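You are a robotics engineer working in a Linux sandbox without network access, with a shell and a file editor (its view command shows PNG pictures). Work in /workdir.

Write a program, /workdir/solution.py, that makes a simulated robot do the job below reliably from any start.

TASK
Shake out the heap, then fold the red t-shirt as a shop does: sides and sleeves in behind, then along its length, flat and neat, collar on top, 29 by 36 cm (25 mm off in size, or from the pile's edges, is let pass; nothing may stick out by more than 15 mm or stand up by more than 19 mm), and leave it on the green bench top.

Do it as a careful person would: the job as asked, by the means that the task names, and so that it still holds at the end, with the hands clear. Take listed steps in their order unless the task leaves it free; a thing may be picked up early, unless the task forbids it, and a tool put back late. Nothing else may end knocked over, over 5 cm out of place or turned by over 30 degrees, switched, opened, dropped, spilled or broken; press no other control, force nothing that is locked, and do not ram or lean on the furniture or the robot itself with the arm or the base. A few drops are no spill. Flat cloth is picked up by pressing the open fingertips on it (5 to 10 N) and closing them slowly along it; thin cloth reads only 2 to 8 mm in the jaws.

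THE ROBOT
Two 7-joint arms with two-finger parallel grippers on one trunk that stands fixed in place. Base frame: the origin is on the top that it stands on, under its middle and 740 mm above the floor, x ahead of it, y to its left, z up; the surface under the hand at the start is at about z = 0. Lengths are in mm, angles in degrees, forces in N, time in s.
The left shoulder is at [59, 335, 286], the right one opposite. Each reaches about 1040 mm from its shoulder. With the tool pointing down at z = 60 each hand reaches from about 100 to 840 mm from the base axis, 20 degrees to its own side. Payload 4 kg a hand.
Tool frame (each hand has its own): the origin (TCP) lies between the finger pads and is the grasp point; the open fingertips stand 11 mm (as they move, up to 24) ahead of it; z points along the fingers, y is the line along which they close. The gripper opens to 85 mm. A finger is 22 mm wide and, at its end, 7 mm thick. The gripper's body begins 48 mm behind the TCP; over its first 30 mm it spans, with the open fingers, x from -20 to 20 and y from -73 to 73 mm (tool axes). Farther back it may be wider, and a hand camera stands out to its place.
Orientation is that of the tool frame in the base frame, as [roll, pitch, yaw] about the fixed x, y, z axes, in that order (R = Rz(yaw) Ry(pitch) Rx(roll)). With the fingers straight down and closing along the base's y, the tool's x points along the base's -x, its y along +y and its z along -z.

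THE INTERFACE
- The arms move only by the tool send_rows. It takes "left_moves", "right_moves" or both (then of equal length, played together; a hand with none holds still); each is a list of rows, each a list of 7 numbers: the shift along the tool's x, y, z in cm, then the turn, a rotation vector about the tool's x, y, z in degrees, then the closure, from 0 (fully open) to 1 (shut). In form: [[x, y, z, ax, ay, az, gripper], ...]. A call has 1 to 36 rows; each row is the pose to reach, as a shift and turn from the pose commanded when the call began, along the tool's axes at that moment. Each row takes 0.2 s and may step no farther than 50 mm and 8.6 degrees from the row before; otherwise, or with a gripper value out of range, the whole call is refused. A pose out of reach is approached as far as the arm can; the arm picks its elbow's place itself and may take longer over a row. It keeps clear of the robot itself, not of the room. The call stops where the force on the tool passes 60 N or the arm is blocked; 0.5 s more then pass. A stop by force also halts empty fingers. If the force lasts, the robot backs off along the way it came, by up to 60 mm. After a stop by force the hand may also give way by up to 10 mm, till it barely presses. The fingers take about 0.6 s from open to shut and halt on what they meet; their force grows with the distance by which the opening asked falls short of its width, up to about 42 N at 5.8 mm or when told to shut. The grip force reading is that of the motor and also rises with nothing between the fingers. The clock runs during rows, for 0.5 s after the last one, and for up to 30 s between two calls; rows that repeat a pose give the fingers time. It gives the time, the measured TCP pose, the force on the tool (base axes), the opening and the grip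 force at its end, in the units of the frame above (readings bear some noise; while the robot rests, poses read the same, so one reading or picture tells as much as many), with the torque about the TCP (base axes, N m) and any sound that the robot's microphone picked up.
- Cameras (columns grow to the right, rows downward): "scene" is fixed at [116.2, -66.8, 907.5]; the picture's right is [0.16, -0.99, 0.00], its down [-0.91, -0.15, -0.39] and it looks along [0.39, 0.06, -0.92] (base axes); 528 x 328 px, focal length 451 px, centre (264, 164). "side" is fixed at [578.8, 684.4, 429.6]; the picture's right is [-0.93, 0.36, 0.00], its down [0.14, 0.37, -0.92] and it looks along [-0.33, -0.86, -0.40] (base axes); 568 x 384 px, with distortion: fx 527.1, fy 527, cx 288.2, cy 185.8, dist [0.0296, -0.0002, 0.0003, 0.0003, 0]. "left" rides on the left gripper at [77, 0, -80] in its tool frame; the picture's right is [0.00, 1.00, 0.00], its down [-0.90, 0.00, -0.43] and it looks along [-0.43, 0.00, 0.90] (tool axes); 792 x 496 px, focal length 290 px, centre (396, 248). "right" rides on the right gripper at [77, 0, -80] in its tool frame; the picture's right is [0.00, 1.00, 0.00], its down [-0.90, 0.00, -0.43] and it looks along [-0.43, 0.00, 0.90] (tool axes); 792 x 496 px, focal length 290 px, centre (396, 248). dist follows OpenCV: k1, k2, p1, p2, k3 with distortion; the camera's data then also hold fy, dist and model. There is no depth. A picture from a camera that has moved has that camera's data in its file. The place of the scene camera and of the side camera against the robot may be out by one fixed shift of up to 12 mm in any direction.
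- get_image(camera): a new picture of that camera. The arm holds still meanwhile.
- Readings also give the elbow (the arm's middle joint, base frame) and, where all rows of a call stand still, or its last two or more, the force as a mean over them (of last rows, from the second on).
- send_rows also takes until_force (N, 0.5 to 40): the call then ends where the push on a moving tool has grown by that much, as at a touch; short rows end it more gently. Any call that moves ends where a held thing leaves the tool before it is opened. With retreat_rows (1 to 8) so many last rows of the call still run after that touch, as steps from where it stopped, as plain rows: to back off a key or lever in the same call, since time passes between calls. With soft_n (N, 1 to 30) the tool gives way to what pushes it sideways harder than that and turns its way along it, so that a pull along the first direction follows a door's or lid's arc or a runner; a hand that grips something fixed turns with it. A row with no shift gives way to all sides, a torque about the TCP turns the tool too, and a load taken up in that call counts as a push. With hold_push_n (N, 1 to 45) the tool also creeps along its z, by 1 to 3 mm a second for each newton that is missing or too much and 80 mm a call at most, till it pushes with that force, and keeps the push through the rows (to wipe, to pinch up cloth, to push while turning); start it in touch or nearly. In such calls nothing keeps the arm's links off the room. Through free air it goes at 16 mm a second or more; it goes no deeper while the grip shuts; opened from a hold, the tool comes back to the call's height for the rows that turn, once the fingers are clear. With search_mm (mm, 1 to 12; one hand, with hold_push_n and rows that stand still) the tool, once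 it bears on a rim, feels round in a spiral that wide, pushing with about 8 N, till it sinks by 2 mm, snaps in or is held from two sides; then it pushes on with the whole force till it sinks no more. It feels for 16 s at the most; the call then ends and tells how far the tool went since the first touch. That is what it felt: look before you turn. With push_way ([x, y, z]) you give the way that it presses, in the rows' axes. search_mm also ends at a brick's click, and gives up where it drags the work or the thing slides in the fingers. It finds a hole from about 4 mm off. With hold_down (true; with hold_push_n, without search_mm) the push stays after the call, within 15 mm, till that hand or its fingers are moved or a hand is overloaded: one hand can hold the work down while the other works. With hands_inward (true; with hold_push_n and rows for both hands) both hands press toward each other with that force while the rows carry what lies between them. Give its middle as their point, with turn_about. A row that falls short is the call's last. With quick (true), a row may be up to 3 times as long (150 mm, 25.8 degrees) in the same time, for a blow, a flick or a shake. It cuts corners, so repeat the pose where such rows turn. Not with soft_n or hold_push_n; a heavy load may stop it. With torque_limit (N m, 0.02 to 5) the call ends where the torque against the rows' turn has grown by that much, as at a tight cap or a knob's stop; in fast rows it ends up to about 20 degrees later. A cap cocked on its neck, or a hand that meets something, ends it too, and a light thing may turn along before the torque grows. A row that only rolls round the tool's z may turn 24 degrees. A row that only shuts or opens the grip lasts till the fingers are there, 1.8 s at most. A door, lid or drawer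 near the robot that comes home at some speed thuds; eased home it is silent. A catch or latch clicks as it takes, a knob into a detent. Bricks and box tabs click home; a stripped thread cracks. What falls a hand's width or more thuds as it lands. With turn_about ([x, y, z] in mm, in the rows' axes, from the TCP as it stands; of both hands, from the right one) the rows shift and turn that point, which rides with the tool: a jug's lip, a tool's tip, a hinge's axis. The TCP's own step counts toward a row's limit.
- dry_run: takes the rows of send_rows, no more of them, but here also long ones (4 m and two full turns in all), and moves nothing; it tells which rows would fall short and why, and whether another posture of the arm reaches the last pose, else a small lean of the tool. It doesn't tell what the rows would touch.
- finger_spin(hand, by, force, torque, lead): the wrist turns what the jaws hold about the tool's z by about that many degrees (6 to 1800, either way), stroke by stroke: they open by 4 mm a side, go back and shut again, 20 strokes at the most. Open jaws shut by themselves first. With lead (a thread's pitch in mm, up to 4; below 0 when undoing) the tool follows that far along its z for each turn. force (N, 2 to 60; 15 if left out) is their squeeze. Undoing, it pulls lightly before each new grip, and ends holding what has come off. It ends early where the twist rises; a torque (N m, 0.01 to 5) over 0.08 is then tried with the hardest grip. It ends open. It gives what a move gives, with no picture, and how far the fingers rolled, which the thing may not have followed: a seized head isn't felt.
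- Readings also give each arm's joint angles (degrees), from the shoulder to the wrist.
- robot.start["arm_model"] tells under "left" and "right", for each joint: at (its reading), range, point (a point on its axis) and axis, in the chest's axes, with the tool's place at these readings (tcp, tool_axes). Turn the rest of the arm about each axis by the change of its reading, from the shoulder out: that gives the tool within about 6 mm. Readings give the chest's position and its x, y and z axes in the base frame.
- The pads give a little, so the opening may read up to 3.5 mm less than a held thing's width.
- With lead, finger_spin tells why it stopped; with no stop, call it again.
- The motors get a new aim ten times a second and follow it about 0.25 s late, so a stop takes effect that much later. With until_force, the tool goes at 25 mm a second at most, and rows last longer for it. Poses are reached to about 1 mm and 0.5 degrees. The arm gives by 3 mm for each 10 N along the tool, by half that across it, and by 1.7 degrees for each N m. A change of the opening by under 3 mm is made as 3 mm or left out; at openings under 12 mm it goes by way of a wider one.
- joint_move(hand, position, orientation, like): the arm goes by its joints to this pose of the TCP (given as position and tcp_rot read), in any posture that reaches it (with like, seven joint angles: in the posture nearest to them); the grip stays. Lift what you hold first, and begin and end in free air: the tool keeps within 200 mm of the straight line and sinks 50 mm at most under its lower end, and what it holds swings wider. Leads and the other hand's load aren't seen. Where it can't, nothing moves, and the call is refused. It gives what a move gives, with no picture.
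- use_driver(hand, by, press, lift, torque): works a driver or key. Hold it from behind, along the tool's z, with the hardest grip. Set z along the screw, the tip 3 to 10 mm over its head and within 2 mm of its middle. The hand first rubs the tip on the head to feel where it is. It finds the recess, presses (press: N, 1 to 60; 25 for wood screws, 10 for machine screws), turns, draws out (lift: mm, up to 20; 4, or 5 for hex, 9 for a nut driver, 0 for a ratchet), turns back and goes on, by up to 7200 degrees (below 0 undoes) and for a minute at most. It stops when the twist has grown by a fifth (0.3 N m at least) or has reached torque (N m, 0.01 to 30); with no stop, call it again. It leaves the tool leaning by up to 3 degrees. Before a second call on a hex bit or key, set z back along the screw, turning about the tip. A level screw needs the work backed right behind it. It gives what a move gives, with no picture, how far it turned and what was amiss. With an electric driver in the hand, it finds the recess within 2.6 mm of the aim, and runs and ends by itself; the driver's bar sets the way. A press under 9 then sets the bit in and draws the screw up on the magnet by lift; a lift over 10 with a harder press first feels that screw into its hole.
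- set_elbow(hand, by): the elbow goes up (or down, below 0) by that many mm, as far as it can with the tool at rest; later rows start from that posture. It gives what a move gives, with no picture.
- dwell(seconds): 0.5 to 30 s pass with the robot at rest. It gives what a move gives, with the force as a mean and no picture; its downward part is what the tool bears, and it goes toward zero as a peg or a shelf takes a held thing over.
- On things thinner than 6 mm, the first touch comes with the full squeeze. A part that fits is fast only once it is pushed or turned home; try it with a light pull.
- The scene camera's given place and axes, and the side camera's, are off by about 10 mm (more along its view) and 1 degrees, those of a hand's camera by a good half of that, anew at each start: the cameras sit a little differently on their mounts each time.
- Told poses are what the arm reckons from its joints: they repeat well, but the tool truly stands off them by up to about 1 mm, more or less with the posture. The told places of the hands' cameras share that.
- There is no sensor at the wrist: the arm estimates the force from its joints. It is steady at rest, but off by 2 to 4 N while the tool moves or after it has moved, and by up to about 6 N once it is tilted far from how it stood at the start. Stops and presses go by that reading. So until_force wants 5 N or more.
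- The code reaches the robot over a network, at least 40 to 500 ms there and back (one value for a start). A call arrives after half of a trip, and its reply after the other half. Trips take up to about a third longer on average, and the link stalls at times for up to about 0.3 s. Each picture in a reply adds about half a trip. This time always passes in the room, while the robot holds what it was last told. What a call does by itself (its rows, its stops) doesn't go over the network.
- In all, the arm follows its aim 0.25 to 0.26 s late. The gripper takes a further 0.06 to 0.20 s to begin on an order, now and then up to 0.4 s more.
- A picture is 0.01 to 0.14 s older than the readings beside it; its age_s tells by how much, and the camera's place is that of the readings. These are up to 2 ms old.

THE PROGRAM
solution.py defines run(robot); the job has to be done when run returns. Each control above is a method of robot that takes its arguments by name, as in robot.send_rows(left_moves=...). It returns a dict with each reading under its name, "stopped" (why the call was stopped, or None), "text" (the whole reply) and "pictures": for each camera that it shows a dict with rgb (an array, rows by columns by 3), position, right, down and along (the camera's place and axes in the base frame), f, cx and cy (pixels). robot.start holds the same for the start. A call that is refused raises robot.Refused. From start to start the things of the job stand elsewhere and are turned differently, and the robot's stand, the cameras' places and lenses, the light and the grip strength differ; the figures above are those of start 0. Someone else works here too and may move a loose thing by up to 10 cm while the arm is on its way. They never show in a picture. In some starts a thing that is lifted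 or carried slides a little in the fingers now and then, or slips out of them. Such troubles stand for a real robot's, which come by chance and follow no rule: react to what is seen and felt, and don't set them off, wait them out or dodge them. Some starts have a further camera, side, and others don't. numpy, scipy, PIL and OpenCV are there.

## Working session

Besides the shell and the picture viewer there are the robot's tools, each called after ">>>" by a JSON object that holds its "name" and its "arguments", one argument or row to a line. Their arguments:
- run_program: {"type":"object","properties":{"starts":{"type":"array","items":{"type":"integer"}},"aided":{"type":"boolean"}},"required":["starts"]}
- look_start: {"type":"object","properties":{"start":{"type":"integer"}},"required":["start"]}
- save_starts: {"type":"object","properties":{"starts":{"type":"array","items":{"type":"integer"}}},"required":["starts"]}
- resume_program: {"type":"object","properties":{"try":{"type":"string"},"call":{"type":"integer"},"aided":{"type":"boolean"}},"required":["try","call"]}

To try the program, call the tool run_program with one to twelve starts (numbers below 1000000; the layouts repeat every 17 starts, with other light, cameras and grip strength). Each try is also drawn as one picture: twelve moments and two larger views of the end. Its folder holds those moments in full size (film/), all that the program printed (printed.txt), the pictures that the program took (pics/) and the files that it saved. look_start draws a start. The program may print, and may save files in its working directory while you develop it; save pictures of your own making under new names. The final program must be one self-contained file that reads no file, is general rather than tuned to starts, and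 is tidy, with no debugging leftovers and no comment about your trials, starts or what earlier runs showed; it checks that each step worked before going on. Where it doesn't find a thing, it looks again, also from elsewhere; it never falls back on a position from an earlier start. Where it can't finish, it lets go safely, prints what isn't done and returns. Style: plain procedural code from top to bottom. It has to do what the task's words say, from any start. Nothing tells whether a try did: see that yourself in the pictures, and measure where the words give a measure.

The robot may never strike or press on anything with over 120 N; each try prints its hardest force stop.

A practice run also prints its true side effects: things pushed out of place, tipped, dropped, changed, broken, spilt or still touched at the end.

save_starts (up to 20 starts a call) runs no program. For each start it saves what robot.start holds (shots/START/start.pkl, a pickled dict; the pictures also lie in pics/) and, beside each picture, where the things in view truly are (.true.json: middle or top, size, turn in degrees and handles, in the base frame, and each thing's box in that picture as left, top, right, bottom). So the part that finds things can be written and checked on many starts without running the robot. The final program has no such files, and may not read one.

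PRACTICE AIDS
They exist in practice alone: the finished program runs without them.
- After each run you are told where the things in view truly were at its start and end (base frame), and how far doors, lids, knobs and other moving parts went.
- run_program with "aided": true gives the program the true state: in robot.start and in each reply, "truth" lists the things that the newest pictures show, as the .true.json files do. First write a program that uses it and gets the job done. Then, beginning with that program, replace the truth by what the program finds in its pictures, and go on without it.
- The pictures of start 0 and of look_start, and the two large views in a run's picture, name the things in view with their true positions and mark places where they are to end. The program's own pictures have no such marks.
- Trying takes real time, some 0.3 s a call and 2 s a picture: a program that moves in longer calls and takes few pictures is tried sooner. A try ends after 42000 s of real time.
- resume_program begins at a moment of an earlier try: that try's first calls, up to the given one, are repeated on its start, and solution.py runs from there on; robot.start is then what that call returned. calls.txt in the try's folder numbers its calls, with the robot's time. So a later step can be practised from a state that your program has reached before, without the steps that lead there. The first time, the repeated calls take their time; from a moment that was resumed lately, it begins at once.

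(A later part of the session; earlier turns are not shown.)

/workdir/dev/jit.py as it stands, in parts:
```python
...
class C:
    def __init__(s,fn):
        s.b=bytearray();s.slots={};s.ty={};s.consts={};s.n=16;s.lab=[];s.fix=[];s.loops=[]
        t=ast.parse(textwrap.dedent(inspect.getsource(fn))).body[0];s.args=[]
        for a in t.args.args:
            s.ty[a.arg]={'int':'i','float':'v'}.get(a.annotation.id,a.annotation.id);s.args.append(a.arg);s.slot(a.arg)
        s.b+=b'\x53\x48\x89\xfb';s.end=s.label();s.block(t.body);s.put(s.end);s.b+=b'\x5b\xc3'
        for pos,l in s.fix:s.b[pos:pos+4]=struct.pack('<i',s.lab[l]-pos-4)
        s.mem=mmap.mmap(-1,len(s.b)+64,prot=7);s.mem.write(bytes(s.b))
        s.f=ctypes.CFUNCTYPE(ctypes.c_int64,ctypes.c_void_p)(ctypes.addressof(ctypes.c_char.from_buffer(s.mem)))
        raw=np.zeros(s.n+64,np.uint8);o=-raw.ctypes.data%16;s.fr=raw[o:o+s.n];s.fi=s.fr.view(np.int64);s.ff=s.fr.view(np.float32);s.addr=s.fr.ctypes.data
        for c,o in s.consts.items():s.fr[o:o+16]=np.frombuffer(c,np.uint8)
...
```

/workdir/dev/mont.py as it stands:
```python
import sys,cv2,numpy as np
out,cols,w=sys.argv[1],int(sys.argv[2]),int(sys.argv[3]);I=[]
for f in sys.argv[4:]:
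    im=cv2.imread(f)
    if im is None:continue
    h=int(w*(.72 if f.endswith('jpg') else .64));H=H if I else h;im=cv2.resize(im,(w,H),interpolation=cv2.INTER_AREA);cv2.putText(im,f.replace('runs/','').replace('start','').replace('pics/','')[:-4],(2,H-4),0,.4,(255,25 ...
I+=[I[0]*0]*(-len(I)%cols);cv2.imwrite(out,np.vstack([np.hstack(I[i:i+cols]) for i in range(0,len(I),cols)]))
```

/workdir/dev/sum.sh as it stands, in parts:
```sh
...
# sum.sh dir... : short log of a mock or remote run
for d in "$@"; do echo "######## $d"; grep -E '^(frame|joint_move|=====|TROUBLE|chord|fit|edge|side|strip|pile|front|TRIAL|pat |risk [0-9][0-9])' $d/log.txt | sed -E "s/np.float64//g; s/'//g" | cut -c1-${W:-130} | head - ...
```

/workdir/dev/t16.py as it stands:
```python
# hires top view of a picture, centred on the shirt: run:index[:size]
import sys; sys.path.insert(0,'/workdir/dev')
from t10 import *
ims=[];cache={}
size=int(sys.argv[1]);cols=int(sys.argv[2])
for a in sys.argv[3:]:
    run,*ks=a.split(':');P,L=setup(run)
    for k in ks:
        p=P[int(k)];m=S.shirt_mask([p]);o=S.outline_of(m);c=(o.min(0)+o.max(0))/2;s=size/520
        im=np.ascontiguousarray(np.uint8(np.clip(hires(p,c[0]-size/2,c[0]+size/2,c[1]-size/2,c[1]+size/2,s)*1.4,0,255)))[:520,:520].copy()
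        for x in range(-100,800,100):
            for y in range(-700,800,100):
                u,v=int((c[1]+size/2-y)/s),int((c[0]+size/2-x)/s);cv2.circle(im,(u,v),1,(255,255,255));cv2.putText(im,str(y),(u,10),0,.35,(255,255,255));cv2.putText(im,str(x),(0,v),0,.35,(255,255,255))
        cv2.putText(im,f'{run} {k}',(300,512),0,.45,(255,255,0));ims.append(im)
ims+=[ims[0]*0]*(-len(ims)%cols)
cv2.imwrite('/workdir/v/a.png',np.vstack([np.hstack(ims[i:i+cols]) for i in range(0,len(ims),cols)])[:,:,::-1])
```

>>> {"name": "run_program", "arguments": {
  "starts": [137,123,150,139,119,125],
  "aided": true
}}

```text
start 137: the program ran to its end; ended at 438 s after 181 calls; force stops 0; side effects: none; picture: runs/018_start137/film.png
truly, at the start (base frame, mm): green bench top top [105.0, 37.0, 0.0], turned 45.0 degrees; red t-shirt middle [516.0, 244.0, 44.0], its own corners (two of the hem, then the upper outer ends) [[596.0, 193.0, 5.0], [496.0, 236.0, 2.0], [658.0, 297.0, 12.0], [533.0, 155.0, 1.0]], the middle of its top edge [448.0, 338.0, 4.0], 12% lying open; red tape gun middle [584.0, 645.0, 29.0], turned -35.0 degrees; twine spool middle [822.0, 415.0, 39.0], turned 45.0 degrees
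truly, at the end (base frame, mm): green bench top top [105.0, 37.0, 0.0], turned 45.0 degrees; red t-shirt middle [292.0, 412.0, 11.0], its own corners (two of the hem, then the upper outer ends) [[207.0, 558.0, 10.0], [357.0, 556.0, 10.0], [293.0, 396.0, 5.0], [332.0, 481.0, 20.0]], the middle of its top edge [290.0, 590.0, 2.0], 30% lying open
truly, parts that move: brown carton right top flap turns from 90 (shut) to 0 (open) degrees: -0 at the start, -0 to -0 on the way, -0 at the end; brown carton back top flap turns from 90 (shut) to 0 (open) degrees: 0 at the start, 0 to 0 on the way, 0 at the end; brown carton back wall turns from 90 (shut) to 0 (open) degrees: 178 at the start, 178 to 178 on the way, 178 at the end; brown carton back bottom flap turns from 90 (shut) to 0 (open) degrees: 0 at the start, 0 to 0 on the way, 0 at the end; brown carton right bottom flap turns from 90 (shut) to 0 (open) degrees: -0 at the start, -0 to -0 on the way, -0 at the end; brown carton right wall turns from 90 (shut) to 0 (open) degrees: 2 at the start, 2 to 2 on the way, 2 at the end
The shirt is shaken out and folded.

start 123: the program ran to its end; ended at 540 s after 200 calls; force stops 0; side effects: none; picture: runs/018_start123/film.png
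truly, at the start (base frame, mm): green bench top top [105.0, -33.0, 0.0], turned 45.0 degrees; red t-shirt middle [469.0, 237.0, 44.0], its own corners (two of the hem, then the upper outer ends) [[535.0, 170.0, 5.0], [448.0, 234.0, 2.0], [620.0, 255.0, 12.0], [465.0, 146.0, 1.0]], the middle of its top edge [425.0, 344.0, 4.0], 12% lying open
truly, at the end (base frame, mm): green bench top top [105.0, -33.0, 0.0], turned 45.0 degrees; red t-shirt middle [326.0, 170.0, 6.0], its own corners (two of the hem, then the upper outer ends) [[85.0, -119.0, 24.0], [422.0, 44.0, 14.0], [266.0, 571.0, 1.0], [554.0, -34.0, 3.0]], the middle of its top edge [544.0, 328.0, 10.0], 64% lying open; red tape gun middle [584.0, 574.0, 29.0], turned -35.0 degrees; blue shorts middle [-160.0, -477.0, 33.0], its own corners (two of the hem, then the upper outer ends) [[-136.0, -517.0, 1.0], [-50.0, -419.0, 1.0], [-125.0, -346.0, 6.0], [-247.0, -432.0, 2.0]], the middle of its top edge [-121.0, -409.0, 1.0], 18% lying open
truly, parts that move: brown carton right wall turns from 90 (shut) to 0 (open) degrees: 2 at the start, 2 to 2 on the way, 2 at the end; brown carton back bottom flap turns from 90 (shut) to 0 (open) degrees: 0 at the start, 0 to 0 on the way, 0 at the end; brown carton back wall turns from 90 (shut) to 0 (open) degrees: 178 at the start, 178 to 178 on the way, 178 at the end; brown carton right bottom flap turns from 90 (shut) to 0 (open) degrees: -0 at the start, -0 to -0 on the way, -0 at the end; brown carton right top flap turns from 90 (shut) to 0 (open) degrees: -0 at the start, -0 to -0 on the way, -0 at the end; brown carton back top flap turns from 90 (shut) to 0 (open) degrees: 0 at the start, 0 to 0 on the way, 0 at the end
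Not done: the shirt is not folded.

start 150: the program ran to its end; ended at 340 s after 134 calls; force stops 0; side effects: none; picture: runs/018_start150/film.png
truly, at the start (base frame, mm): green bench top top [35.0, -33.0, 0.0], turned 45.0 degrees; red t-shirt middle [456.0, 146.0, 44.0], its own corners (two of the hem, then the upper outer ends) [[537.0, 98.0, 5.0], [436.0, 137.0, 2.0], [596.0, 204.0, 12.0], [477.0, 58.0, 1.0]], the middle of its top edge [385.0, 237.0, 4.0], 12% lying open
truly, at the end (base frame, mm): green bench top top [35.0, -33.0, 0.0], turned 45.0 degrees; red t-shirt middle [270.0, -13.0, 12.0], its own corners (two of the hem, then the upper outer ends) [[317.0, -158.0, 10.0], [152.0, -103.0, 6.0], [306.0, -104.0, 22.0], [276.0, -29.0, 17.0]], the middle of its top edge [239.0, -164.0, 29.0], 29% lying open
truly, parts that move: brown carton right bottom flap turns from 90 (shut) to 0 (open) degrees: -0 at the start, -0 to -0 on the way, -0 at the end; brown carton right wall turns from 90 (shut) to 0 (open) degrees: 2 at the start, 2 to 2 on the way, 2 at the end; brown carton back bottom flap turns from 90 (shut) to 0 (open) degrees: 0 at the start, 0 to 0 on the way, 0 at the end; brown carton back wall turns from 90 (shut) to 0 (open) degrees: 178 at the start, 178 to 178 on the way, 178 at the end; brown carton right top flap turns from 90 (shut) to 0 (open) degrees: -0 at the start, -0 to -0 on the way, -0 at the end; brown carton back top flap turns from 90 (shut) to 0 (open) degrees: 0 at the start, 0 to 0 on the way, 0 at the end
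The shirt is shaken out and folded.

start 139: the program ran to its end; ended at 609 s after 216 calls; force stops 0; side effects: none; picture: runs/018_start139/film.png
truly, at the start (base frame, mm): green bench top top [148.0, -99.0, 0.0], turned 90.0 degrees; red t-shirt middle [340.0, 360.0, 44.0], its own corners (two of the hem, then the upper outer ends) [[434.0, 355.0, 5.0], [326.0, 342.0, 2.0], [438.0, 475.0, 12.0], [399.0, 290.0, 1.0]], the middle of its top edge [235.0, 408.0, 4.0], 12% lying open; twine spool middle [388.0, 675.0, 39.0], turned 90.0 degrees
truly, at the end (base frame, mm): green bench top top [148.0, -99.0, 0.0], turned 90.0 degrees; red t-shirt middle [219.0, 252.0, 11.0], its own corners (two of the hem, then the upper outer ends) [[137.0, -144.0, 2.0], [441.0, 48.0, 5.0], [276.0, 542.0, 15.0], [216.0, 174.0, 5.0]], the middle of its top edge [170.0, 513.0, 12.0], 49% lying open; red tape gun middle [57.0, 669.0, 29.0], turned 10.0 degrees; twine spool middle [388.0, 675.0, 39.0], turned 90.0 degrees
Trouble: the way is not free; letting go and looking again.
Trouble: the way is not free; letting go and looking again.
Not done: the shirt is not folded.

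start 119: the program ran to its end; ended at 498 s after 183 calls; force stops 0; side effects: none; picture: runs/018_start119/film.png
truly, at the start (base frame, mm): green bench top top [348.0, -199.0, 0.0], turned 90.0 degrees; red t-shirt middle [428.0, 259.0, 44.0], its own corners (two of the hem, then the upper outer ends) [[520.0, 236.0, 5.0], [411.0, 245.0, 2.0], [548.0, 353.0, 12.0], [472.0, 179.0, 1.0]], the middle of its top edge [335.0, 327.0, 4.0], 12% lying open; twine spool middle [588.0, 575.0, 39.0], turned 90.0 degrees
truly, at the end (base frame, mm): green bench top top [348.0, -199.0, 0.0], turned 90.0 degrees; red t-shirt middle [357.0, -29.0, 5.0], its own corners (two of the hem, then the upper outer ends) [[394.0, 347.0, 11.0], [675.0, 208.0, 5.0], [563.0, -324.0, 4.0], [232.0, -189.0, 12.0]], the middle of its top edge [185.0, -270.0, 2.0], 77% lying open; red tape gun middle [257.0, 569.0, 29.0], turned 10.0 degrees; twine spool middle [588.0, 575.0, 39.0], turned 90.0 degrees
Not done: the shirt is not folded.

start 125: the program ran to its end; ended at 280 s after 108 calls; force stops 0; side effects: none; picture: runs/018_start125/film.png
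truly, at the start (base frame, mm): green bench top top [298.0, -249.0, 0.0], turned 90.0 degrees; red t-shirt middle [499.0, 243.0, 44.0], its own corners (two of the hem, then the upper outer ends) [[593.0, 252.0, 5.0], [489.0, 223.0, 2.0], [579.0, 372.0, 12.0], [568.0, 183.0, 1.0]], the middle of its top edge [388.0, 274.0, 4.0], 12% lying open
truly, at the end (base frame, mm): green bench top top [298.0, -249.0, 0.0], turned 90.0 degrees; red t-shirt middle [372.0, -292.0, 11.0], its own corners (two of the hem, then the upper outer ends) [[435.0, -416.0, 10.0], [337.0, -449.0, 6.0], [429.0, -366.0, 12.0], [377.0, -274.0, 15.0]], the middle of its top edge [403.0, -465.0, 2.0], 30% lying open
truly, parts that move: brown carton right top flap turns from 90 (shut) to 0 (open) degrees: -0 at the start, -0 to -0 on the way, -0 at the end; brown carton back top flap turns from 90 (shut) to 0 (open) degrees: 0 at the start, 0 to 0 on the way, 0 at the end; brown carton right wall turns from 90 (shut) to 0 (open) degrees: 2 at the start, 2 to 2 on the way, 2 at the end
The shirt is shaken out and folded.
```

```bash
cd /workdir; for r in runs/018_start*; do echo "#### $r"; grep -E "^stretch|^chord|^TROUBLE|^side|^edge|^strip|^pile|^=====|^cross|^frame (1|-1)|^front|^fit" $r/log.txt | sed -E "s/np.int64//g; s/np.float64//g; s/'//g; s/stretch /s/; s/folds: /f/; s/, hangs: / h/; s/, stuck: / s/" | cut -c1-110 | tr '\n' ';' | sed 's/=====/\n==/g' | cut -c1-420; echo; done
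```

```text
#### runs/018_start119
frame 1 {cost: 7, origin: [175, -148], angle: 9, extent: 530} [590, 495];crosswise 120;frame -1 {cost: 24, origin: [195, 104], angle: -30, extent: 527} [425, 585];crosswise 10;
== {f0 h0 s0} 18.9;chord 328 6.2;chord 552 3.1;s572 -0.8;s602 -1.9;s632 -0.6;s662 -1.1;s692 0.4;s722 1.4;s752 2.9;s767 3.9;s782 5.4;s797 9.4;
== {f0 h0 s0} 152.0;fit [(884, (0.82), [324, 43, -411]), (691, (0.71), [174, 266, 205]), (404, (0.51), [34, 396, -321])];edge [262, -65] bow 9 share 0.82 M 473;front 0.001;side 1 0.8 0.98 turn 4;side -1 0.0 1.0 turn -160;crosswise 25;
== {f0 h(1) s0} 186.5;fit [(493, (0.54), [26, 408, -150]), (653, (0.59), [307, 18, -117]), (398, (0.65), [234, -16, 352])];edge [173, -77] bow 19 share 0.59 M 493;front 0.001;side 1 1.0 1.0 turn 17;side -1 0.0 0.0 turn -143;s574 0.7;s592 1.7;
== {f0 h(3) s0} 223.5;fit [(894, (0.85), [149, 363, 389]), (656, (0.8), [302, -106, -85]), (357, (0.52), [90, 397, 59])];edge [164, 148] bow 12 share 0.85 M 495;front -0.063;side 1 0.0 0.0 turn -180;side -1 0.98 0.89 turn 40;
== {f0 h(4) s0} 255.1;fit [(443, (0.56), [75, 407, -181]), (363, (0.49), [116, 423, -15]), (620, (0.76), [367, 207, -492])];edge [181, 169] bow 18 share 0.76 M 411;front 0.011;side 1 0.64 1.0 turn -39;side -1 0.0 0.0 turn 180;
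== {f0 h(5) s0} 290.4;fit [(493, (0.62), [29, 313, -73]), (474, (0.63), [95, 354, 70]), (433, (0.81), [237, -144, 414])];edge [-81, 806] bow 58 share 0.62 M 497;front -0.076;side 1 0.89 0.0 turn -42;side -1 0.27 0.0 turn -140;chord 602 3.1;chord 562 2.7;s582 2.0;s612 1.0;s642 -1.9;s672 -0.8;s702 0.7;s732 2.0;s762 5.4;s777 6.1;
== {f0 h0 s0} 391.8;fit [(480, (0.52), [45, 443, -353]), (493, (0.51), [167, 284, 226]), (317, (0.59), [321, -5, -379])];edge [128, 175] bow 5 share 0.51 M 497;front -0.054;side 1 0.0 0.0 turn 156;side -1 0.91 0.73 turn 20;s548 2.4;s578 -0.6;s592 1.1;
== {f0 h(2) s0} 429.6;fit [(948, (0.84), [20, 311, -481]), (663, (0.72), [224, -39, 100]), (296, (0.48), [77, 400, -163])];edge [107, 229] bow 39 share 0.84 M 495;front -0.055;side 1 1.0 0.94 turn -46;side -1 0.0 0.0 turn 180;
== {f0 h(3) s0} 466.4;fit [(758, (0.67), [-17, 155, -257]), (454, (0.52), [49, 449, -84]), (538, (0.58), [191, 184, 378])];edge [55, 182] bow 44 share 0.67 M 499;front -0.073;side 1 0.89 1.0 turn -15;side -1 0.0 0.0 turn -140;s572 1.9;s592 3.0;

#### runs/018_start123
crosswise 120;crosswise 120;crosswise 120;crosswise 120;crosswise 25;crosswise 120;crosswise 120;frame 1 {cost: 129, origin: [115, 164], angle: -12, extent: 513} [565, 405];frame -1 {cost: 106, origin: [115, 176], angle: -9, extent: 423} [455, 415];crosswise 10;
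== {f0 h0 s0} 18.8;chord 539 3.1;chord 552 4.4;s572 1.7;s602 -0.2;s632 2.1;s662 3.9;s677 8.9;
== {f0 h0 s0} 141.1;fit [(1140, (0.95), [160, 297, 503]), (632, (0.71), [312, -76, -42]), (302, (0.45), [89, 421, 155])];edge [74, 136] bow 4 share 0.95 M 493;front -0.049;side 1 0.0 0.0 turn -175;side -1 1.0 1.0 turn 7;
== {f0 h(1) s0} 186.1;fit [(537, (0.67), [51, 288, 76]), (493, (0.65), [106, 306, 209]), (384, (0.78), [257, -316, 368])];edge [-162, 1107] bow 164 share 0.67 M 489;front -0.075;side 1 0.87 0.0 turn -41;side -1 0.25 0.0 turn -175;chord 580 4.4;chord 584 3.1;s604 -1.8;s634 1.3;s664 0.2;s694 1.0;s724 2.6;s739 3.9;s754 6.1;
== {f0 h0 s0} 279.5;fit [(1185, (0.99), [128, 413, 433]), (274, (0.48), [61, 344, 99]), (230, (0.44), [36, 281, 11])];edge [-54, 393] bow 43 share 0.99 M 497;front -0.031;side 1 0.72 0.0 turn -169;side -1 1.0 0.0 turn 30;s605 -1.0;
== {f0 h(2) s0} 320.1;fit [(1023, (0.76), [173, 347, 521]), (523, (0.53), [104, 530, 215]), (559, (0.58), [326, 112, -104])];edge [-8, -42] bow 6 share 0.76 M 507;front 0.056;side 1 0.0 0.88 turn -177;side -1 1.0 0.71 turn -2;
== {f0 h(3) s0} 351.9;fit [(1082, (0.75), [167, 329, 476]), (798, (0.65), [337, 109, -180]), (299, (0.4), [112, 633, 218])];edge [19, 23] bow 9 share 0.75 M 477;front -0.05;side 1 0.0 0.0 turn -176;side -1 1.0 0.62 turn 0;s577 -1.6;s592 0.7;
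== {f0 h(5) s0} 389.1;fit [(1299, (0.96), [161, 315, 481]), (716, (0.67), [314, -36, -75]), (398, (0.5), [106, 405, 177])];edge [29, 103] bow 13 share 0.96 M 491;front 0.043;side 1 0.0 0.0 turn -177;side -1 1.0 0.97 turn 6;
== {f0 h(6) s0} 438.8;fit [(654, (0.59), [163, 274, 493]), (669, (0.64), [330, 34, -154]), (267, (0.43), [114, 415, 183])];edge [149, -41] bow 19 share 0.64 M 477;front -0.009;side 1 0.91 0.94 turn 25;side -1 0.0 0.0 turn 178;s536 -1.7;s566 0.0;s592 2.7;
== {f0 h(8) s0} 480.9;chord 650 3.7;s670 1.4;s700 3.4;s715 4.8;s730 4.6;s745 3.9;s760 6.0;

#### runs/018_start125
frame 1 {cost: 10, origin: [165, -160], angle: 15, extent: 530} [590, 435];crosswise 120;crosswise 120;crosswise 120;crosswise 120;crosswise 120;crosswise 120;frame -1 {cost: 114, origin: [180, -160], angle: -12, extent: 507} [430, 555];crosswise 10;
== {f0 h0 s0} 19.0;chord 631 5.3;s651 -1.5;s681 -1.7;s711 -0.3;s741 1.3;s771 5.5;s786 6.5;
== {f0 h0 s0} 111.2;fit [(1383, (0.98), [124, 514, 93]), (317, (0.46), [58, 431, -230]), (346, (0.56), [277, -112, -140])];edge [-201, 372] bow 56 share 0.98 M 487;front -0.04;side 1 0.92 0.0 turn -160;side -1 1.0 0.0 turn 63;crosswise 25;s605 0.7;
== {f0 h(2) s0} 146.3;fit [(1301, (0.91), [198, 202, 254]), (782, (0.68), [351, 256, -406]), (457, (0.5), [130, 507, 62])];edge [2, -34] bow 9 share 0.91 M 501;front 0.051;side 1 0.0 0.0 turn 155;side -1 1.0 1.0 turn -3;
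== {f0 h(3) s0} 178.0;fit [(1464, (1.0), [195, 223, 224]), (774, (0.68), [349, 244, -442]), (331, (0.45), [132, 505, 7])];edge [10, -2] bow 13 share 1.0 M 487;front -0.034;
== {f1 h(3) s0} 201.9;strip [689, 285] [19, 12] [2, 3] widths [297, 283, 278, 274, 278, 282, 285, 283, 273];
== {f2 h(3) s0} 278.2;pile [355, 307] [2, 4] [9, 3] widths [295, 302, 310, 308];

#### runs/018_start137
crosswise 120;crosswise 120;crosswise 120;crosswise 120;crosswise 120;crosswise 120;frame 1 {cost: 200, origin: [125, 236], angle: 0, extent: 510} [560, 400];frame -1 {cost: 128, origin: [125, 236], angle: -3, extent: 403} [435, 395];crosswise 10;
== {f0 h0 s0} 17.2;chord 337 5.5;chord 577 2.5;s597 1.7;s627 3.1;s642 3.6;s657 4.1;s672 5.3;s687 3.3;s702 4.2;s717 6.7;
== {f0 h0 s0} 136.6;fit [(1130, (0.98), [195, 171, 668]), (716, (0.67), [-13, 182, 6]), (408, (0.5), [126, 480, 450])];edge [224, -79] bow 18 share 0.98 M 481;front 0.001;side 1 0.0 1.0 turn -175;side -1 0.71 1.0 turn -13;chord 573 3.2;chord 486 3.5;chord 538 3.5;s558 -1.1;s588 6.1;
== {f0 h0 s0} 253.8;fit [(843, (0.82), [1, 135, -24]), (434, (0.7), [207, -28, 629]), (294, (0.51), [95, 389, 368])];edge [101, 244] bow 86 share 0.82 M 497;front -0.044;side 1 0.87 0.5 turn -2;side -1 0.0 0.0 turn -170;s576 1.1;s605 2.6;
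== {f0 h(2) s0} 286.3;fit [(855, (0.77), [3, 284, -160]), (365, (0.46), [68, 490, 130]), (624, (0.64), [206, 101, 487])];edge [-25, 33] bow 14 share 0.77 M 453;front -0.042;side 1 0.81 0.92 turn -7;side -1 0.56 0.0 turn -179;
== {f0 h(3) s0} 319.6;fit [(1307, (0.93), [3, 290, -128]), (521, (0.52), [69, 501, 163]), (702, (0.67), [209, 100, 513])];edge [-11, 60] bow 22 share 0.93 M 481;front -0.002;side 1 1.0 1.0 turn -6;side -1 0.0 0.0 turn -177;
== {f0 h(4) s0} 349.3;fit [(1357, (1.0), [-1, 258, -136]), (764, (0.73), [205, 121, 518]), (386, (0.46), [65, 492, 137])];edge [8, 24] bow 11 share 1.0 M 469;front -0.03;
== {f1 h(4) s0} 374.1;strip [685, 295] [18, 5] [7, 9] widths [284, 276, 275, 281, 285, 288, 285, 286, 285];
== {f2 h(4) s0} 437.8;pile [356, 306] [2, 3] [11, 3] widths [302, 302, 307, 300];

#### runs/018_start139
frame 1 {cost: 204, origin: [105, 152], angle: -3, extent: 396} [390, 420];frame -1 {cost: 194, origin: [100, 152], angle: -6, extent: 433} [385, 445];crosswise 10;
== {f0 h0 s0} 18.4;chord 550 4.8;chord 621 3.6;s641 -0.5;s671 0.5;s701 -1.5;s731 1.4;s761 5.5;s776 5.7;s791 7.1;
== {f0 h0 s0} 139.6;fit [(1007, (0.97), [56, 486, -107]), (326, (0.44), [144, 341, 305]), (169, (0.36), [184, 16, 400])];edge [-250, 396] bow 57 share 0.97 M 393;front -0.034;side 1 0.78 0.0 turn -58;side -1 0.91 0.0 turn 148;crosswise 25;s532 1.2;s562 6.0;s577 5.6;s592 7.5;
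== {f0 h(2) s0} 193.5;fit [(712, (0.65), [346, 146, -222]), (563, (0.56), [62, 451, 5]), (506, (0.55), [201, 75, 402])];edge [60, -18] bow 8 share 0.65 M 481;front 0.008;side 1 0.89 1.0 turn -2;side -1 0.0 0.4 turn -176;crosswise 25;s571 1.2;s592 2.7;
== {f0 h(4) s0} 237.6;fit [(704, (0.64), [176, 227, 464]), (318, (0.41), [85, 502, 80]), (280, (0.41), [41, 392, -45])];edge [54, 20] bow 25 share 0.64 M 457;front -0.043;side 1 0.0 0.0 turn -177;side -1 0.78 0.42 turn 4;s552 0.7;s582 2.3;s605 5.5;
== {f0 h(6) s0} 274.2;fit [(754, (0.88), [2, 204, -201]), (473, (0.51), [80, 449, 115]), (478, (0.52), [103, 448, 199])];edge [36, 94] bow 10 share 0.88 M 365;front -0.041;side 1 0.0 1.0 turn -15;side -1 0.0 0.0 turn 180;s449 3.3;s464 2.8;s479 9.2;TROUBLE the way is not free;
== {f0 h(6) s0.5} 331.5;fit [(606, (0.7), [298, 333, -187]), (488, (0.52), [122, 394, 159]), (325, (0.53), [231, 387, 167])];front 0.011;side 1 0.0 0.0 turn 13;side -1 0.85 0.0 turn -155;chord 570 3.6;chord 545 3.6;s565 2.9;s580 3.2;s595 1.9;s625 8.0;TROUBLE the way is not free;
== {f0 h0 s1.0} 446.5;chord 541 4.1;chord 422 3.2;chord 513 4.3;s533 3.5;s548 3.7;s563 4.6;s578 6.3;chord 530 2.8;s550 0.5;s580 0.8;s610 1.9;s640 1.5;s670 3.6;s685 4.4;s700 5.0;s715 6.3;

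#### runs/018_start150
crosswise 120;crosswise 120;crosswise 120;crosswise 120;crosswise 120;frame 1 {cost: 236, origin: [120, 224], angle: -3, extent: 460} [485, 390];crosswise 25;crosswise 120;frame -1 {cost: 379, origin: [115, 284], angle: -48, extent: 500} [515, 545];crosswise 10;crosswise 10;
== {f0 h0 s0} 18.2;chord 541 3.1;chord 586 4.8;s606 1.7;s636 2.2;s666 2.4;s696 1.2;s726 4.0;s741 1.6;s771 7.0;
== {f0 h0 s0} 144.6;fit [(970, (0.91), [120, 489, 376]), (308, (0.44), [54, 386, 65]), (194, (0.37), [-5, -14, -116])];edge [-309, 381] bow 56 share 0.91 M 403;front 0.042;side 1 0.98 0.0 turn 169;side -1 0.76 0.0 turn 53;s551 6.2;
== {f0 h(2) s0} 188.2;fit [(888, (0.72), [177, 274, 550]), (586, (0.58), [110, 488, 267]), (492, (0.59), [329, 71, -79])];edge [22, 30] bow 24 share 0.72 M 489;front -0.029;side 1 0.0 0.0 turn 136;side -1 1.0 0.92 turn 2;s581 -2.0;s592 1.7;
== {f0 h(4) s0} 217.6;fit [(1322, (0.88), [178, 293, 576]), (783, (0.69), [328, 82, -47]), (449, (0.47), [109, 507, 294])];edge [7, -6] bow 14 share 0.88 M 485;front 0.037;side 1 0.0 0.0 turn 136;side -1 1.0 0.89 turn 2;
== {f0 h(5) s0} 249.2;fit [(1460, (1.0), [176, 282, 569]), (718, (0.67), [329, 76, -62]), (474, (0.51), [108, 495, 274])];edge [4, 17] bow 9 share 1.0 M 479;front -0.047;
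== {f1 h(5) s0} 270.8;strip [685, 285] [14, 5] [14, 7] widths [288, 273, 270, 274, 280, 284, 284, 284, 280];crosswise 120;
== {f2 h(5) s0} 338.6;pile [351, 306] [2, 3] [17, 3] widths [295, 300, 310, 306];
```

```bash
cd /workdir; ls -la --time-style=full-iso runs/018_start*/film.png | cut -c40-; for s in 119 123; do ls runs/018_start$s/s*.jpg | wc -l; done; grep -h -A3 "^#pinch" runs/018_start119/log.txt | grep -E "^#| w " | sed -E 's/F \[.*\] w/w/; s/ q .*//' | cut -c1-80 | tr '\n' ' ' | sed 's/#/\n#/g'; python3 dev/mont.py v/b.png 4 450 $(ls runs/018_start119/s*.jpg | sed -n '6,11p;17,22p')
```

```text
1-01 00:00:00.000000000 +0000 runs/018_start119/film.png
1-01 00:00:00.000000000 +0000 runs/018_start123/film.png
1-01 00:00:00.000000000 +0000 runs/018_start125/film.png
1-01 00:00:00.000000000 +0000 runs/018_start137/film.png
1-01 00:00:00.000000000 +0000 runs/018_start139/film.png
1-01 00:00:00.000000000 +0000 runs/018_start150/film.png
19
22

#pinch:1014 rows 14 clock 59.5 dt 4.9 real 351 miss 0       l [481, 190, 19, -36, 0, 0, 0] w 7.0 
#pinch:1014 rows 12 clock 87.8 dt 9.3 real 359 miss 1       r [329, 150, 17, -97, 0, 0, 0] w 5.9 
#pinch:1014 rows 12 clock 122.4 dt 9.6 real 216 miss 1       l [426, -23, 17, 73, 0, 0, 0] w 4.3 
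#pinch:1014 rows 12 clock 168.3 dt 9.5 real 253 miss 1       l [524, 39, 16, 56, 0, 0, 0] w 3.5     r [221, -439, 16, -34, 0, -1, 1] w 4.3 
#pinch:1014 rows 12 clock 200.8 dt 5.1 real 132 miss 2       l [587, 186, 16, 43, 0, 0, 0] w 3.5     r [183, -192, 16, 43, 0, 0, 0] w 2.3 
#pinch:1014 rows 12 clock 234.3 dt 4.5 real 153 miss 2       l [449, 256, 16, 59, 0, 0, 0] w 3.5     r [155, -230, 16, 53, 0, -3, -4] w 3.9 
#pinch:1014 rows 12 clock 270.3 dt 9.7 real 352 miss 2       l [263, 171, 16, 99, 0, 0, -1] w 2.7     r [349, -392, 16, 99, 0, 0, 0] w 4.7 
#pinch:1014 rows 14 clock 309.1 dt 9.3 real 319 miss 1       l [529, 233, 19, 16, 0, 0, 0] w 3.1 
#pinch:1014 rows 12 clock 335.1 dt 9.2 real 317 miss 1       r [344, -154, 17, -140, 0, 0, 0] w 3.9 
#pinch:1014 rows 12 clock 363.8 dt 4.1 real 109 miss 2       l [460, -10, 17, 52, 0, 0, 0] w 3.5 
#pinch:1014 rows 12 clock 407.0 dt 9.6 real 366 miss 2       l [409, 127, 16, 79, 0, 0, 0] w 3.1     r [305, -390, 16, -101, 0, 0, -2] w 2.7 
#pinch:1014 rows 12 clock 448.1 dt 8.8 real 260 miss 2       l [259, 181, 16, -74, 0, 1, -2] w 6.6     r [417, -363, 16, 106, 0, 0, 0] w 4.3 
#pinch:1014 rows 12 clock 481.6 dt 9.3 real 230 miss 3       l [478, 293, 16, -105, 0, 0, 0] w 3.1     r [334, -239, 16, 75, 0, 0, 0] w 3.5 
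```

View /workdir/v/b.png

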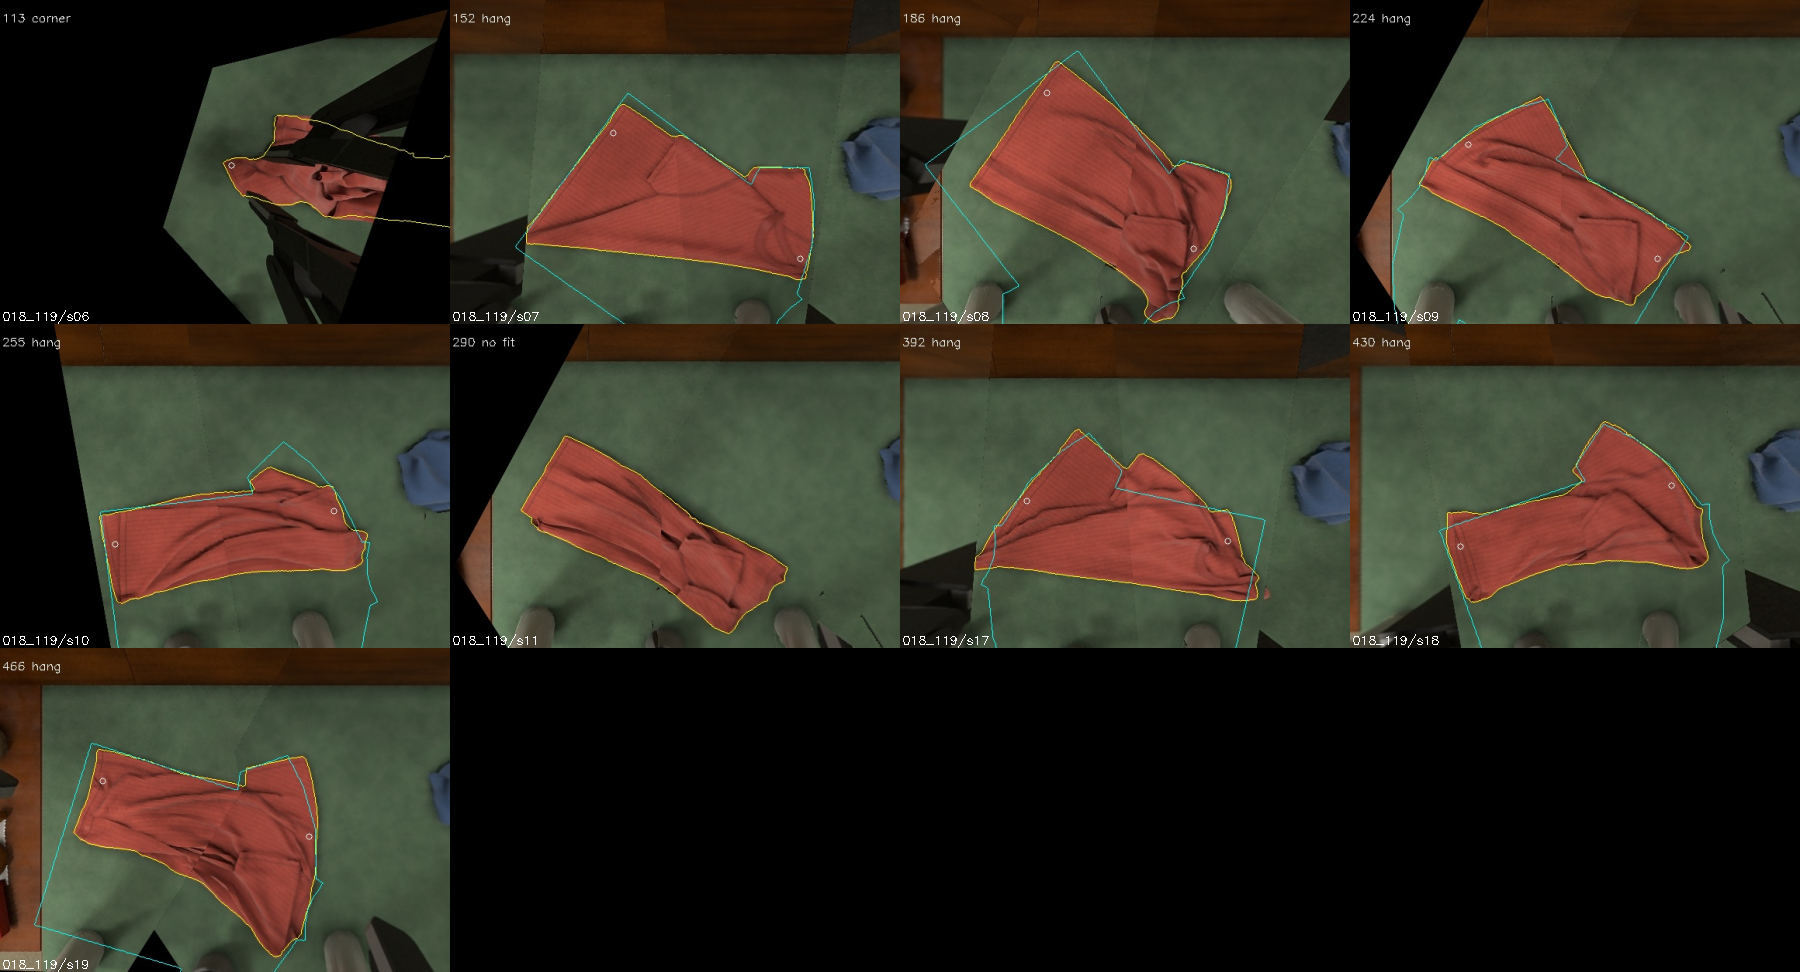

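```bash
cd /workdir; grep -h -A1 "^#pinch" runs/018_start119/log.txt | cut -c1-420 | head -12; for s in 125 137 150 123 139; do grep -h -A3 "^#pinch" runs/018_start$s/log.txt | grep -E "^#| w " | sed -E 's/^#pinch.* dt ([0-9.]+) .*/#\1/; s/^ *([lr]) .* w ([0-9.]+) .*/\1\2/' | tr '\n' ' '; echo; done; sed -n 40,62p runs/018_start119/calls.txt | tr '\n' ';'
```

```text
#pinch:1014 rows 14 clock 59.5 dt 4.9 real 351 miss 0  
    text []
--
#pinch:1014 rows 12 clock 87.8 dt 9.3 real 359 miss 1  
    text []
--
#pinch:1014 rows 12 clock 122.4 dt 9.6 real 216 miss 1  
    text []
--
#pinch:1014 rows 12 clock 168.3 dt 9.5 real 253 miss 1  
    text []
--
#5.0 l5.7 #4.9 r3.4 #4.5 l4.2 r4.6 #5.2 l3.4 r3.0 #5.0 l3.4 r3.4 #10.3 l3.0 r2.7 
#4.5 l6.8 #3.7 r2.8 #4.0 l3.2 #4.4 l3.2 #3.9 r4.5 #3.9 l3.5 #4.7 r4.0 #8.2 l4.5 r3.2 #8.7 l7.2 r3.2 #4.0 l5.2 r3.5 #9.1 l3.2 r4.0 #9.4 l3.2 r3.2 
#4.8 l3.1 #4.1 r5.9 #4.0 l3.9 #8.6 l4.5 r7.6 #5.0 l3.1 r4.5 #9.4 l3.1 r3.9 #5.1 l4.5 r3.6 #10.3 l4.5 r5.3 
#4.7 l3.7 #9.0 r4.4 #5.0 l4.8 #8.6 l5.1 r4.1 #5.2 l4.8 #4.9 r3.1 #5.0 l3.7 #8.8 l4.8 r3.1 #4.9 l3.7 r2.7 #4.5 l3.7 r2.7 #9.4 l4.4 r3.7 #9.6 l4.8 r3.1 #4.7 l3.7 #4.1 r3.7 
#4.5 l5.2 #3.9 r3.6 #4.0 l2.8 #10.0 l3.6 r3.2 #8.9 l2.0 r3.2 #9.2 l3.6 r5.2 #9.1 l2.8 r6.4 #9.3 l4.3 #4.3 r4.3 #4.0 l3.6 #9.1 r4.1 #4.6 l3.6 #4.7 r6.0 #4.7 l3.2 #9.3 r2.8 
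40 136.9 s send_rows;41 137.9 s send_rows;42 138.9 s send_rows;43 141.6 s send_rows;44 148.7 s send_rows;45 152.0 s send_rows;46 152.2 s get_image;47 152.6 s get_image;48 153.0 s get_image;49 153.3 s get_image;50 158.8 s send_rows;51 159.0 s get_image;52 159.3 s get_image;53 168.3 s send_rows;54 172.2 s send_rows;55 174.2 s send_rows;56 181.8 s send_rows;57 185.5 s send_rows;58 186.5 s set_elbow;59 186.7 s get_image;60 187.0 s get_image;61 187.4 s get_image;62 187.7 s get_image;
```

```bash
cd /workdir; python3 dev/mont.py v/b.png 4 450 $(ls runs/018_start123/s*.jpg | sed -n '7,8p;14,19p') $(ls runs/018_start139/s*.jpg | sed -n '7,10p'); ls runs/018_start119/pics | grep -v json | tr '\n' ' ' | cut -c1-1500
```

```text
000_left.png 000_right.png 000_scene.png 000_side.png 004_left.png 005_right.png 008_left.png 009_right.png 011_left.png 012_right.png 016_left.png 024_right.png 026_right.png 037_left.png 039_left.png 060_left.png 061_right.png 062_side.png 063_scene.png 065_left.png 066_right.png 075_left.png 076_right.png 077_side.png 078_scene.png 080_left.png 081_right.png 094_left.png 095_right.png 096_side.png 097_scene.png 099_left.png 100_right.png 109_left.png 110_right.png 111_side.png 112_scene.png 114_left.png 115_right.png 124_left.png 125_right.png 126_side.png 127_scene.png 130_left.png 136_right.png 139_right.png 148_left.png 150_left.png 168_left.png 169_right.png 170_side.png 171_scene.png 173_left.png 174_right.png 186_left.png 187_right.png 188_side.png 189_scene.png 191_left.png 192_right.png 199_left.png 200_right.png 201_side.png 202_scene.png 204_left.png 205_right.png 
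```

View /workdir/v/b.png

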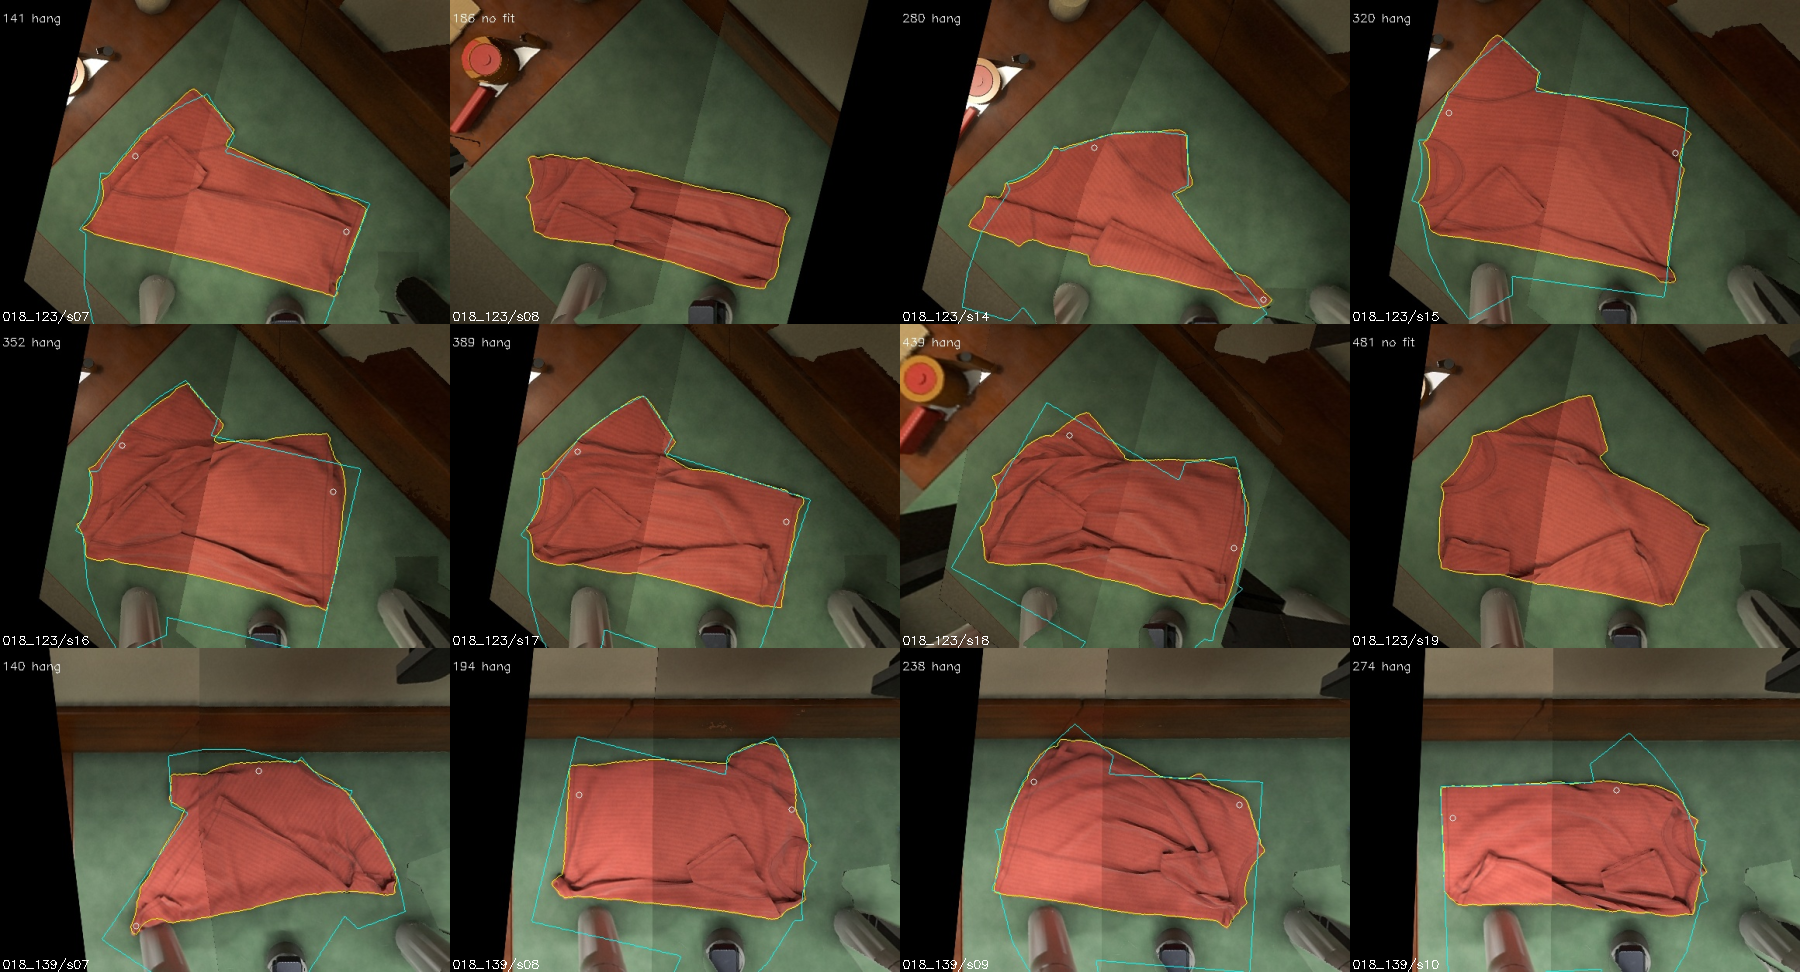

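```bash
cd /workdir; for s in 125 137 150; do echo "== $s"; awk '/^strip/{f=1} f' runs/018_start$s/log.txt | grep -E '^#|^    T ' | sed -E 's/^    T \[\[.*\]\] \[[^]]*\] [0-9.]+//; s/^#([a-z_]+):.*miss ([0-9]+).*/\1(\2)/; s/\.0$//' | tr '\n' ' '; echo; awk '/^strip/{f=1} f' runs/018_start$s/log.txt | grep -E '^    T ' | sed -n '4p;12p;20p' | cut -c1-130; ls runs/018_start$s/pics | grep png | tail -9 | tr '\n' ' '; done; cat dev/t21.py; python3 dev/mont.py v/b.png 3 600 runs/018_start{125,137,150}/film/$(ls runs/018_start125/film | tail -1) 2>&1 | tail -1; ls runs/018_start125/film
```

```text
== 125
reach(2)  31 pinch(3)  45 fold_length(3)  44 fold_length(3)  43 pat(2)  42 pat(2)  42 pat(2)  42 pat(2)  40 pat(1)  35 pat(2)  35 pat(1)  33 pat(2)  33 pat(2)  33 pat(2)  33 pat(2)  33 pat(2)  33 pat(2)  32 pat(1)  32 pat(1)  31 pat(3)  31 travel(2)  31 
    T [[435, -415, 10], [336, -448, 5], [429, -365, 12], [377, -273, 15]] [402, -464, 2] 0.29 43.0
    T [[435, -416, 10], [337, -449, 5], [429, -366, 11], [377, -274, 15]] [402, -465, 2] 0.3 33.0
    T [[435, -416, 10], [337, -449, 6], [429, -366, 12], [377, -274, 15]] [403, -465, 2] 0.3 31.0
096_left.png 101_side.png 102_scene.png 112_side.png 113_scene.png 127_left.png 128_right.png 129_side.png 130_scene.png == 137
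reach(2)  49 pinch(2)  49 fold_length(2)  45 fold_length(6)  41 pat(4)  42 pat(5)  41 pat(4)  41 pat(3)  40 pat(2)  40 pat(3)  40 pat(2)  40 pat(3)  40 pat(7)  37 pat(5)  37 pat(3)  37 pat(3)  38 pat(3)  37 pat(3)  37 pat(3)  37 travel(3)  37 
    T [[213, 559, 9], [357, 554, 10], [293, 395, 5], [332, 480, 20]] [291, 587, 2] 0.29 41.0
    T [[210, 560, 10], [357, 556, 10], [293, 396, 5], [332, 481, 20]] [291, 590, 2] 0.3 40.0
    T [[207, 558, 10], [357, 556, 10], [293, 396, 5], [332, 481, 20]] [290, 590, 2] 0.3 37.0
182_left.png 187_side.png 188_scene.png 197_side.png 198_scene.png 210_left.png 211_right.png 212_side.png 213_scene.png == 150
reach(5)  34 pinch(3)  43 fold_length(4)  51 fold_length(3)  50 pat(3)  50 pat(3)  50 pat(2)  50 pat(2)  50 pat(2)  50 pat(2)  50 pat(2)  50 pat(3)  50 pat(3)  50 pat(3)  46 pat(2)  45 pat(2)  45 pat(2)  45 pat(2)  45 pat(2)  45 travel(2)  45 
    T [[319, -154, 10], [154, -100, 6], [308, -100, 25], [277, -26, 17]] [246, -129, 25] 0.28 50.0
    T [[317, -158, 10], [153, -103, 6], [306, -104, 23], [276, -29, 17]] [240, -149, 29] 0.28 50.0
    T [[317, -158, 10], [152, -103, 6], [306, -104, 22], [276, -29, 17]] [239, -164, 29] 0.29 45.0
128_right.png 133_side.png 134_scene.png 144_side.png 145_scene.png 156_left.png 157_right.png 158_side.png 159_scene.png # zoomed side views of the pile: run:idx:idx..
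import sys,json,cv2,numpy as np
ims=[]
for a in sys.argv[1:]:
    run,*ks=a.split(':');box=None;row=[]
    for k in ks[::-1]:
        im=cv2.imread(f'/workdir/runs/{run}/pics/{int(k):03d}_side.png');f=im.astype(float)+4
        if box is None:
            m=((f[...,2]/f[...,1]>1.7)&(f[...,0]/f[...,1]>.8)).astype(np.uint8);n,l,s,c=cv2.connectedComponentsWithStats(cv2.morphologyEx(m,cv2.MORPH_OPEN,np.ones((3,3))));x,y,w,h,_=s[1+s[1:,4].argmax()];box=(x+w/2,y+h/2,w*1.15)
        s=640/box[2];M=np.array([[s,0,320-s*box[0]],[0,s,160-s*box[1]]]);o=np.uint8(np.clip(cv2.warpAffine(im,M,(640,320),flags=cv2.INTER_CUBIC)*1.5,0,255));cv2.putText(o,f'{run} {k}',(4,312),0,.5,(255,255,255));row.append(o)
    ims.append(np.hstack(row[::-1]))
cv2.imwrite('/workdir/v/a.png',np.vstack(ims))
[ WARN:0@0.015] global loadsave.cpp:275 findDecoder imread_('runs/018_start150/film/11_280s.png'): can't open/read file: check file path/integrity
00_0s.png
01_53s.png
02_68s.png
03_91s.png
04_113s.png
05_142s.png
06_156s.png
07_179s.png
08_203s.png
09_239s.png
10_258s.png
11_280s.png
```

```bash
cd /workdir; python3 dev/t21.py 018_start125:101:112:129 018_start137:187:197:212 018_start150:133:144:158; cp v/a.png v/c.png; python3 dev/t16.py 480 3 018_start125:127 018_start137:210 018_start150:156 018_start125:128 018_start137:211 018_start150:157
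```

```text
(no output)
```

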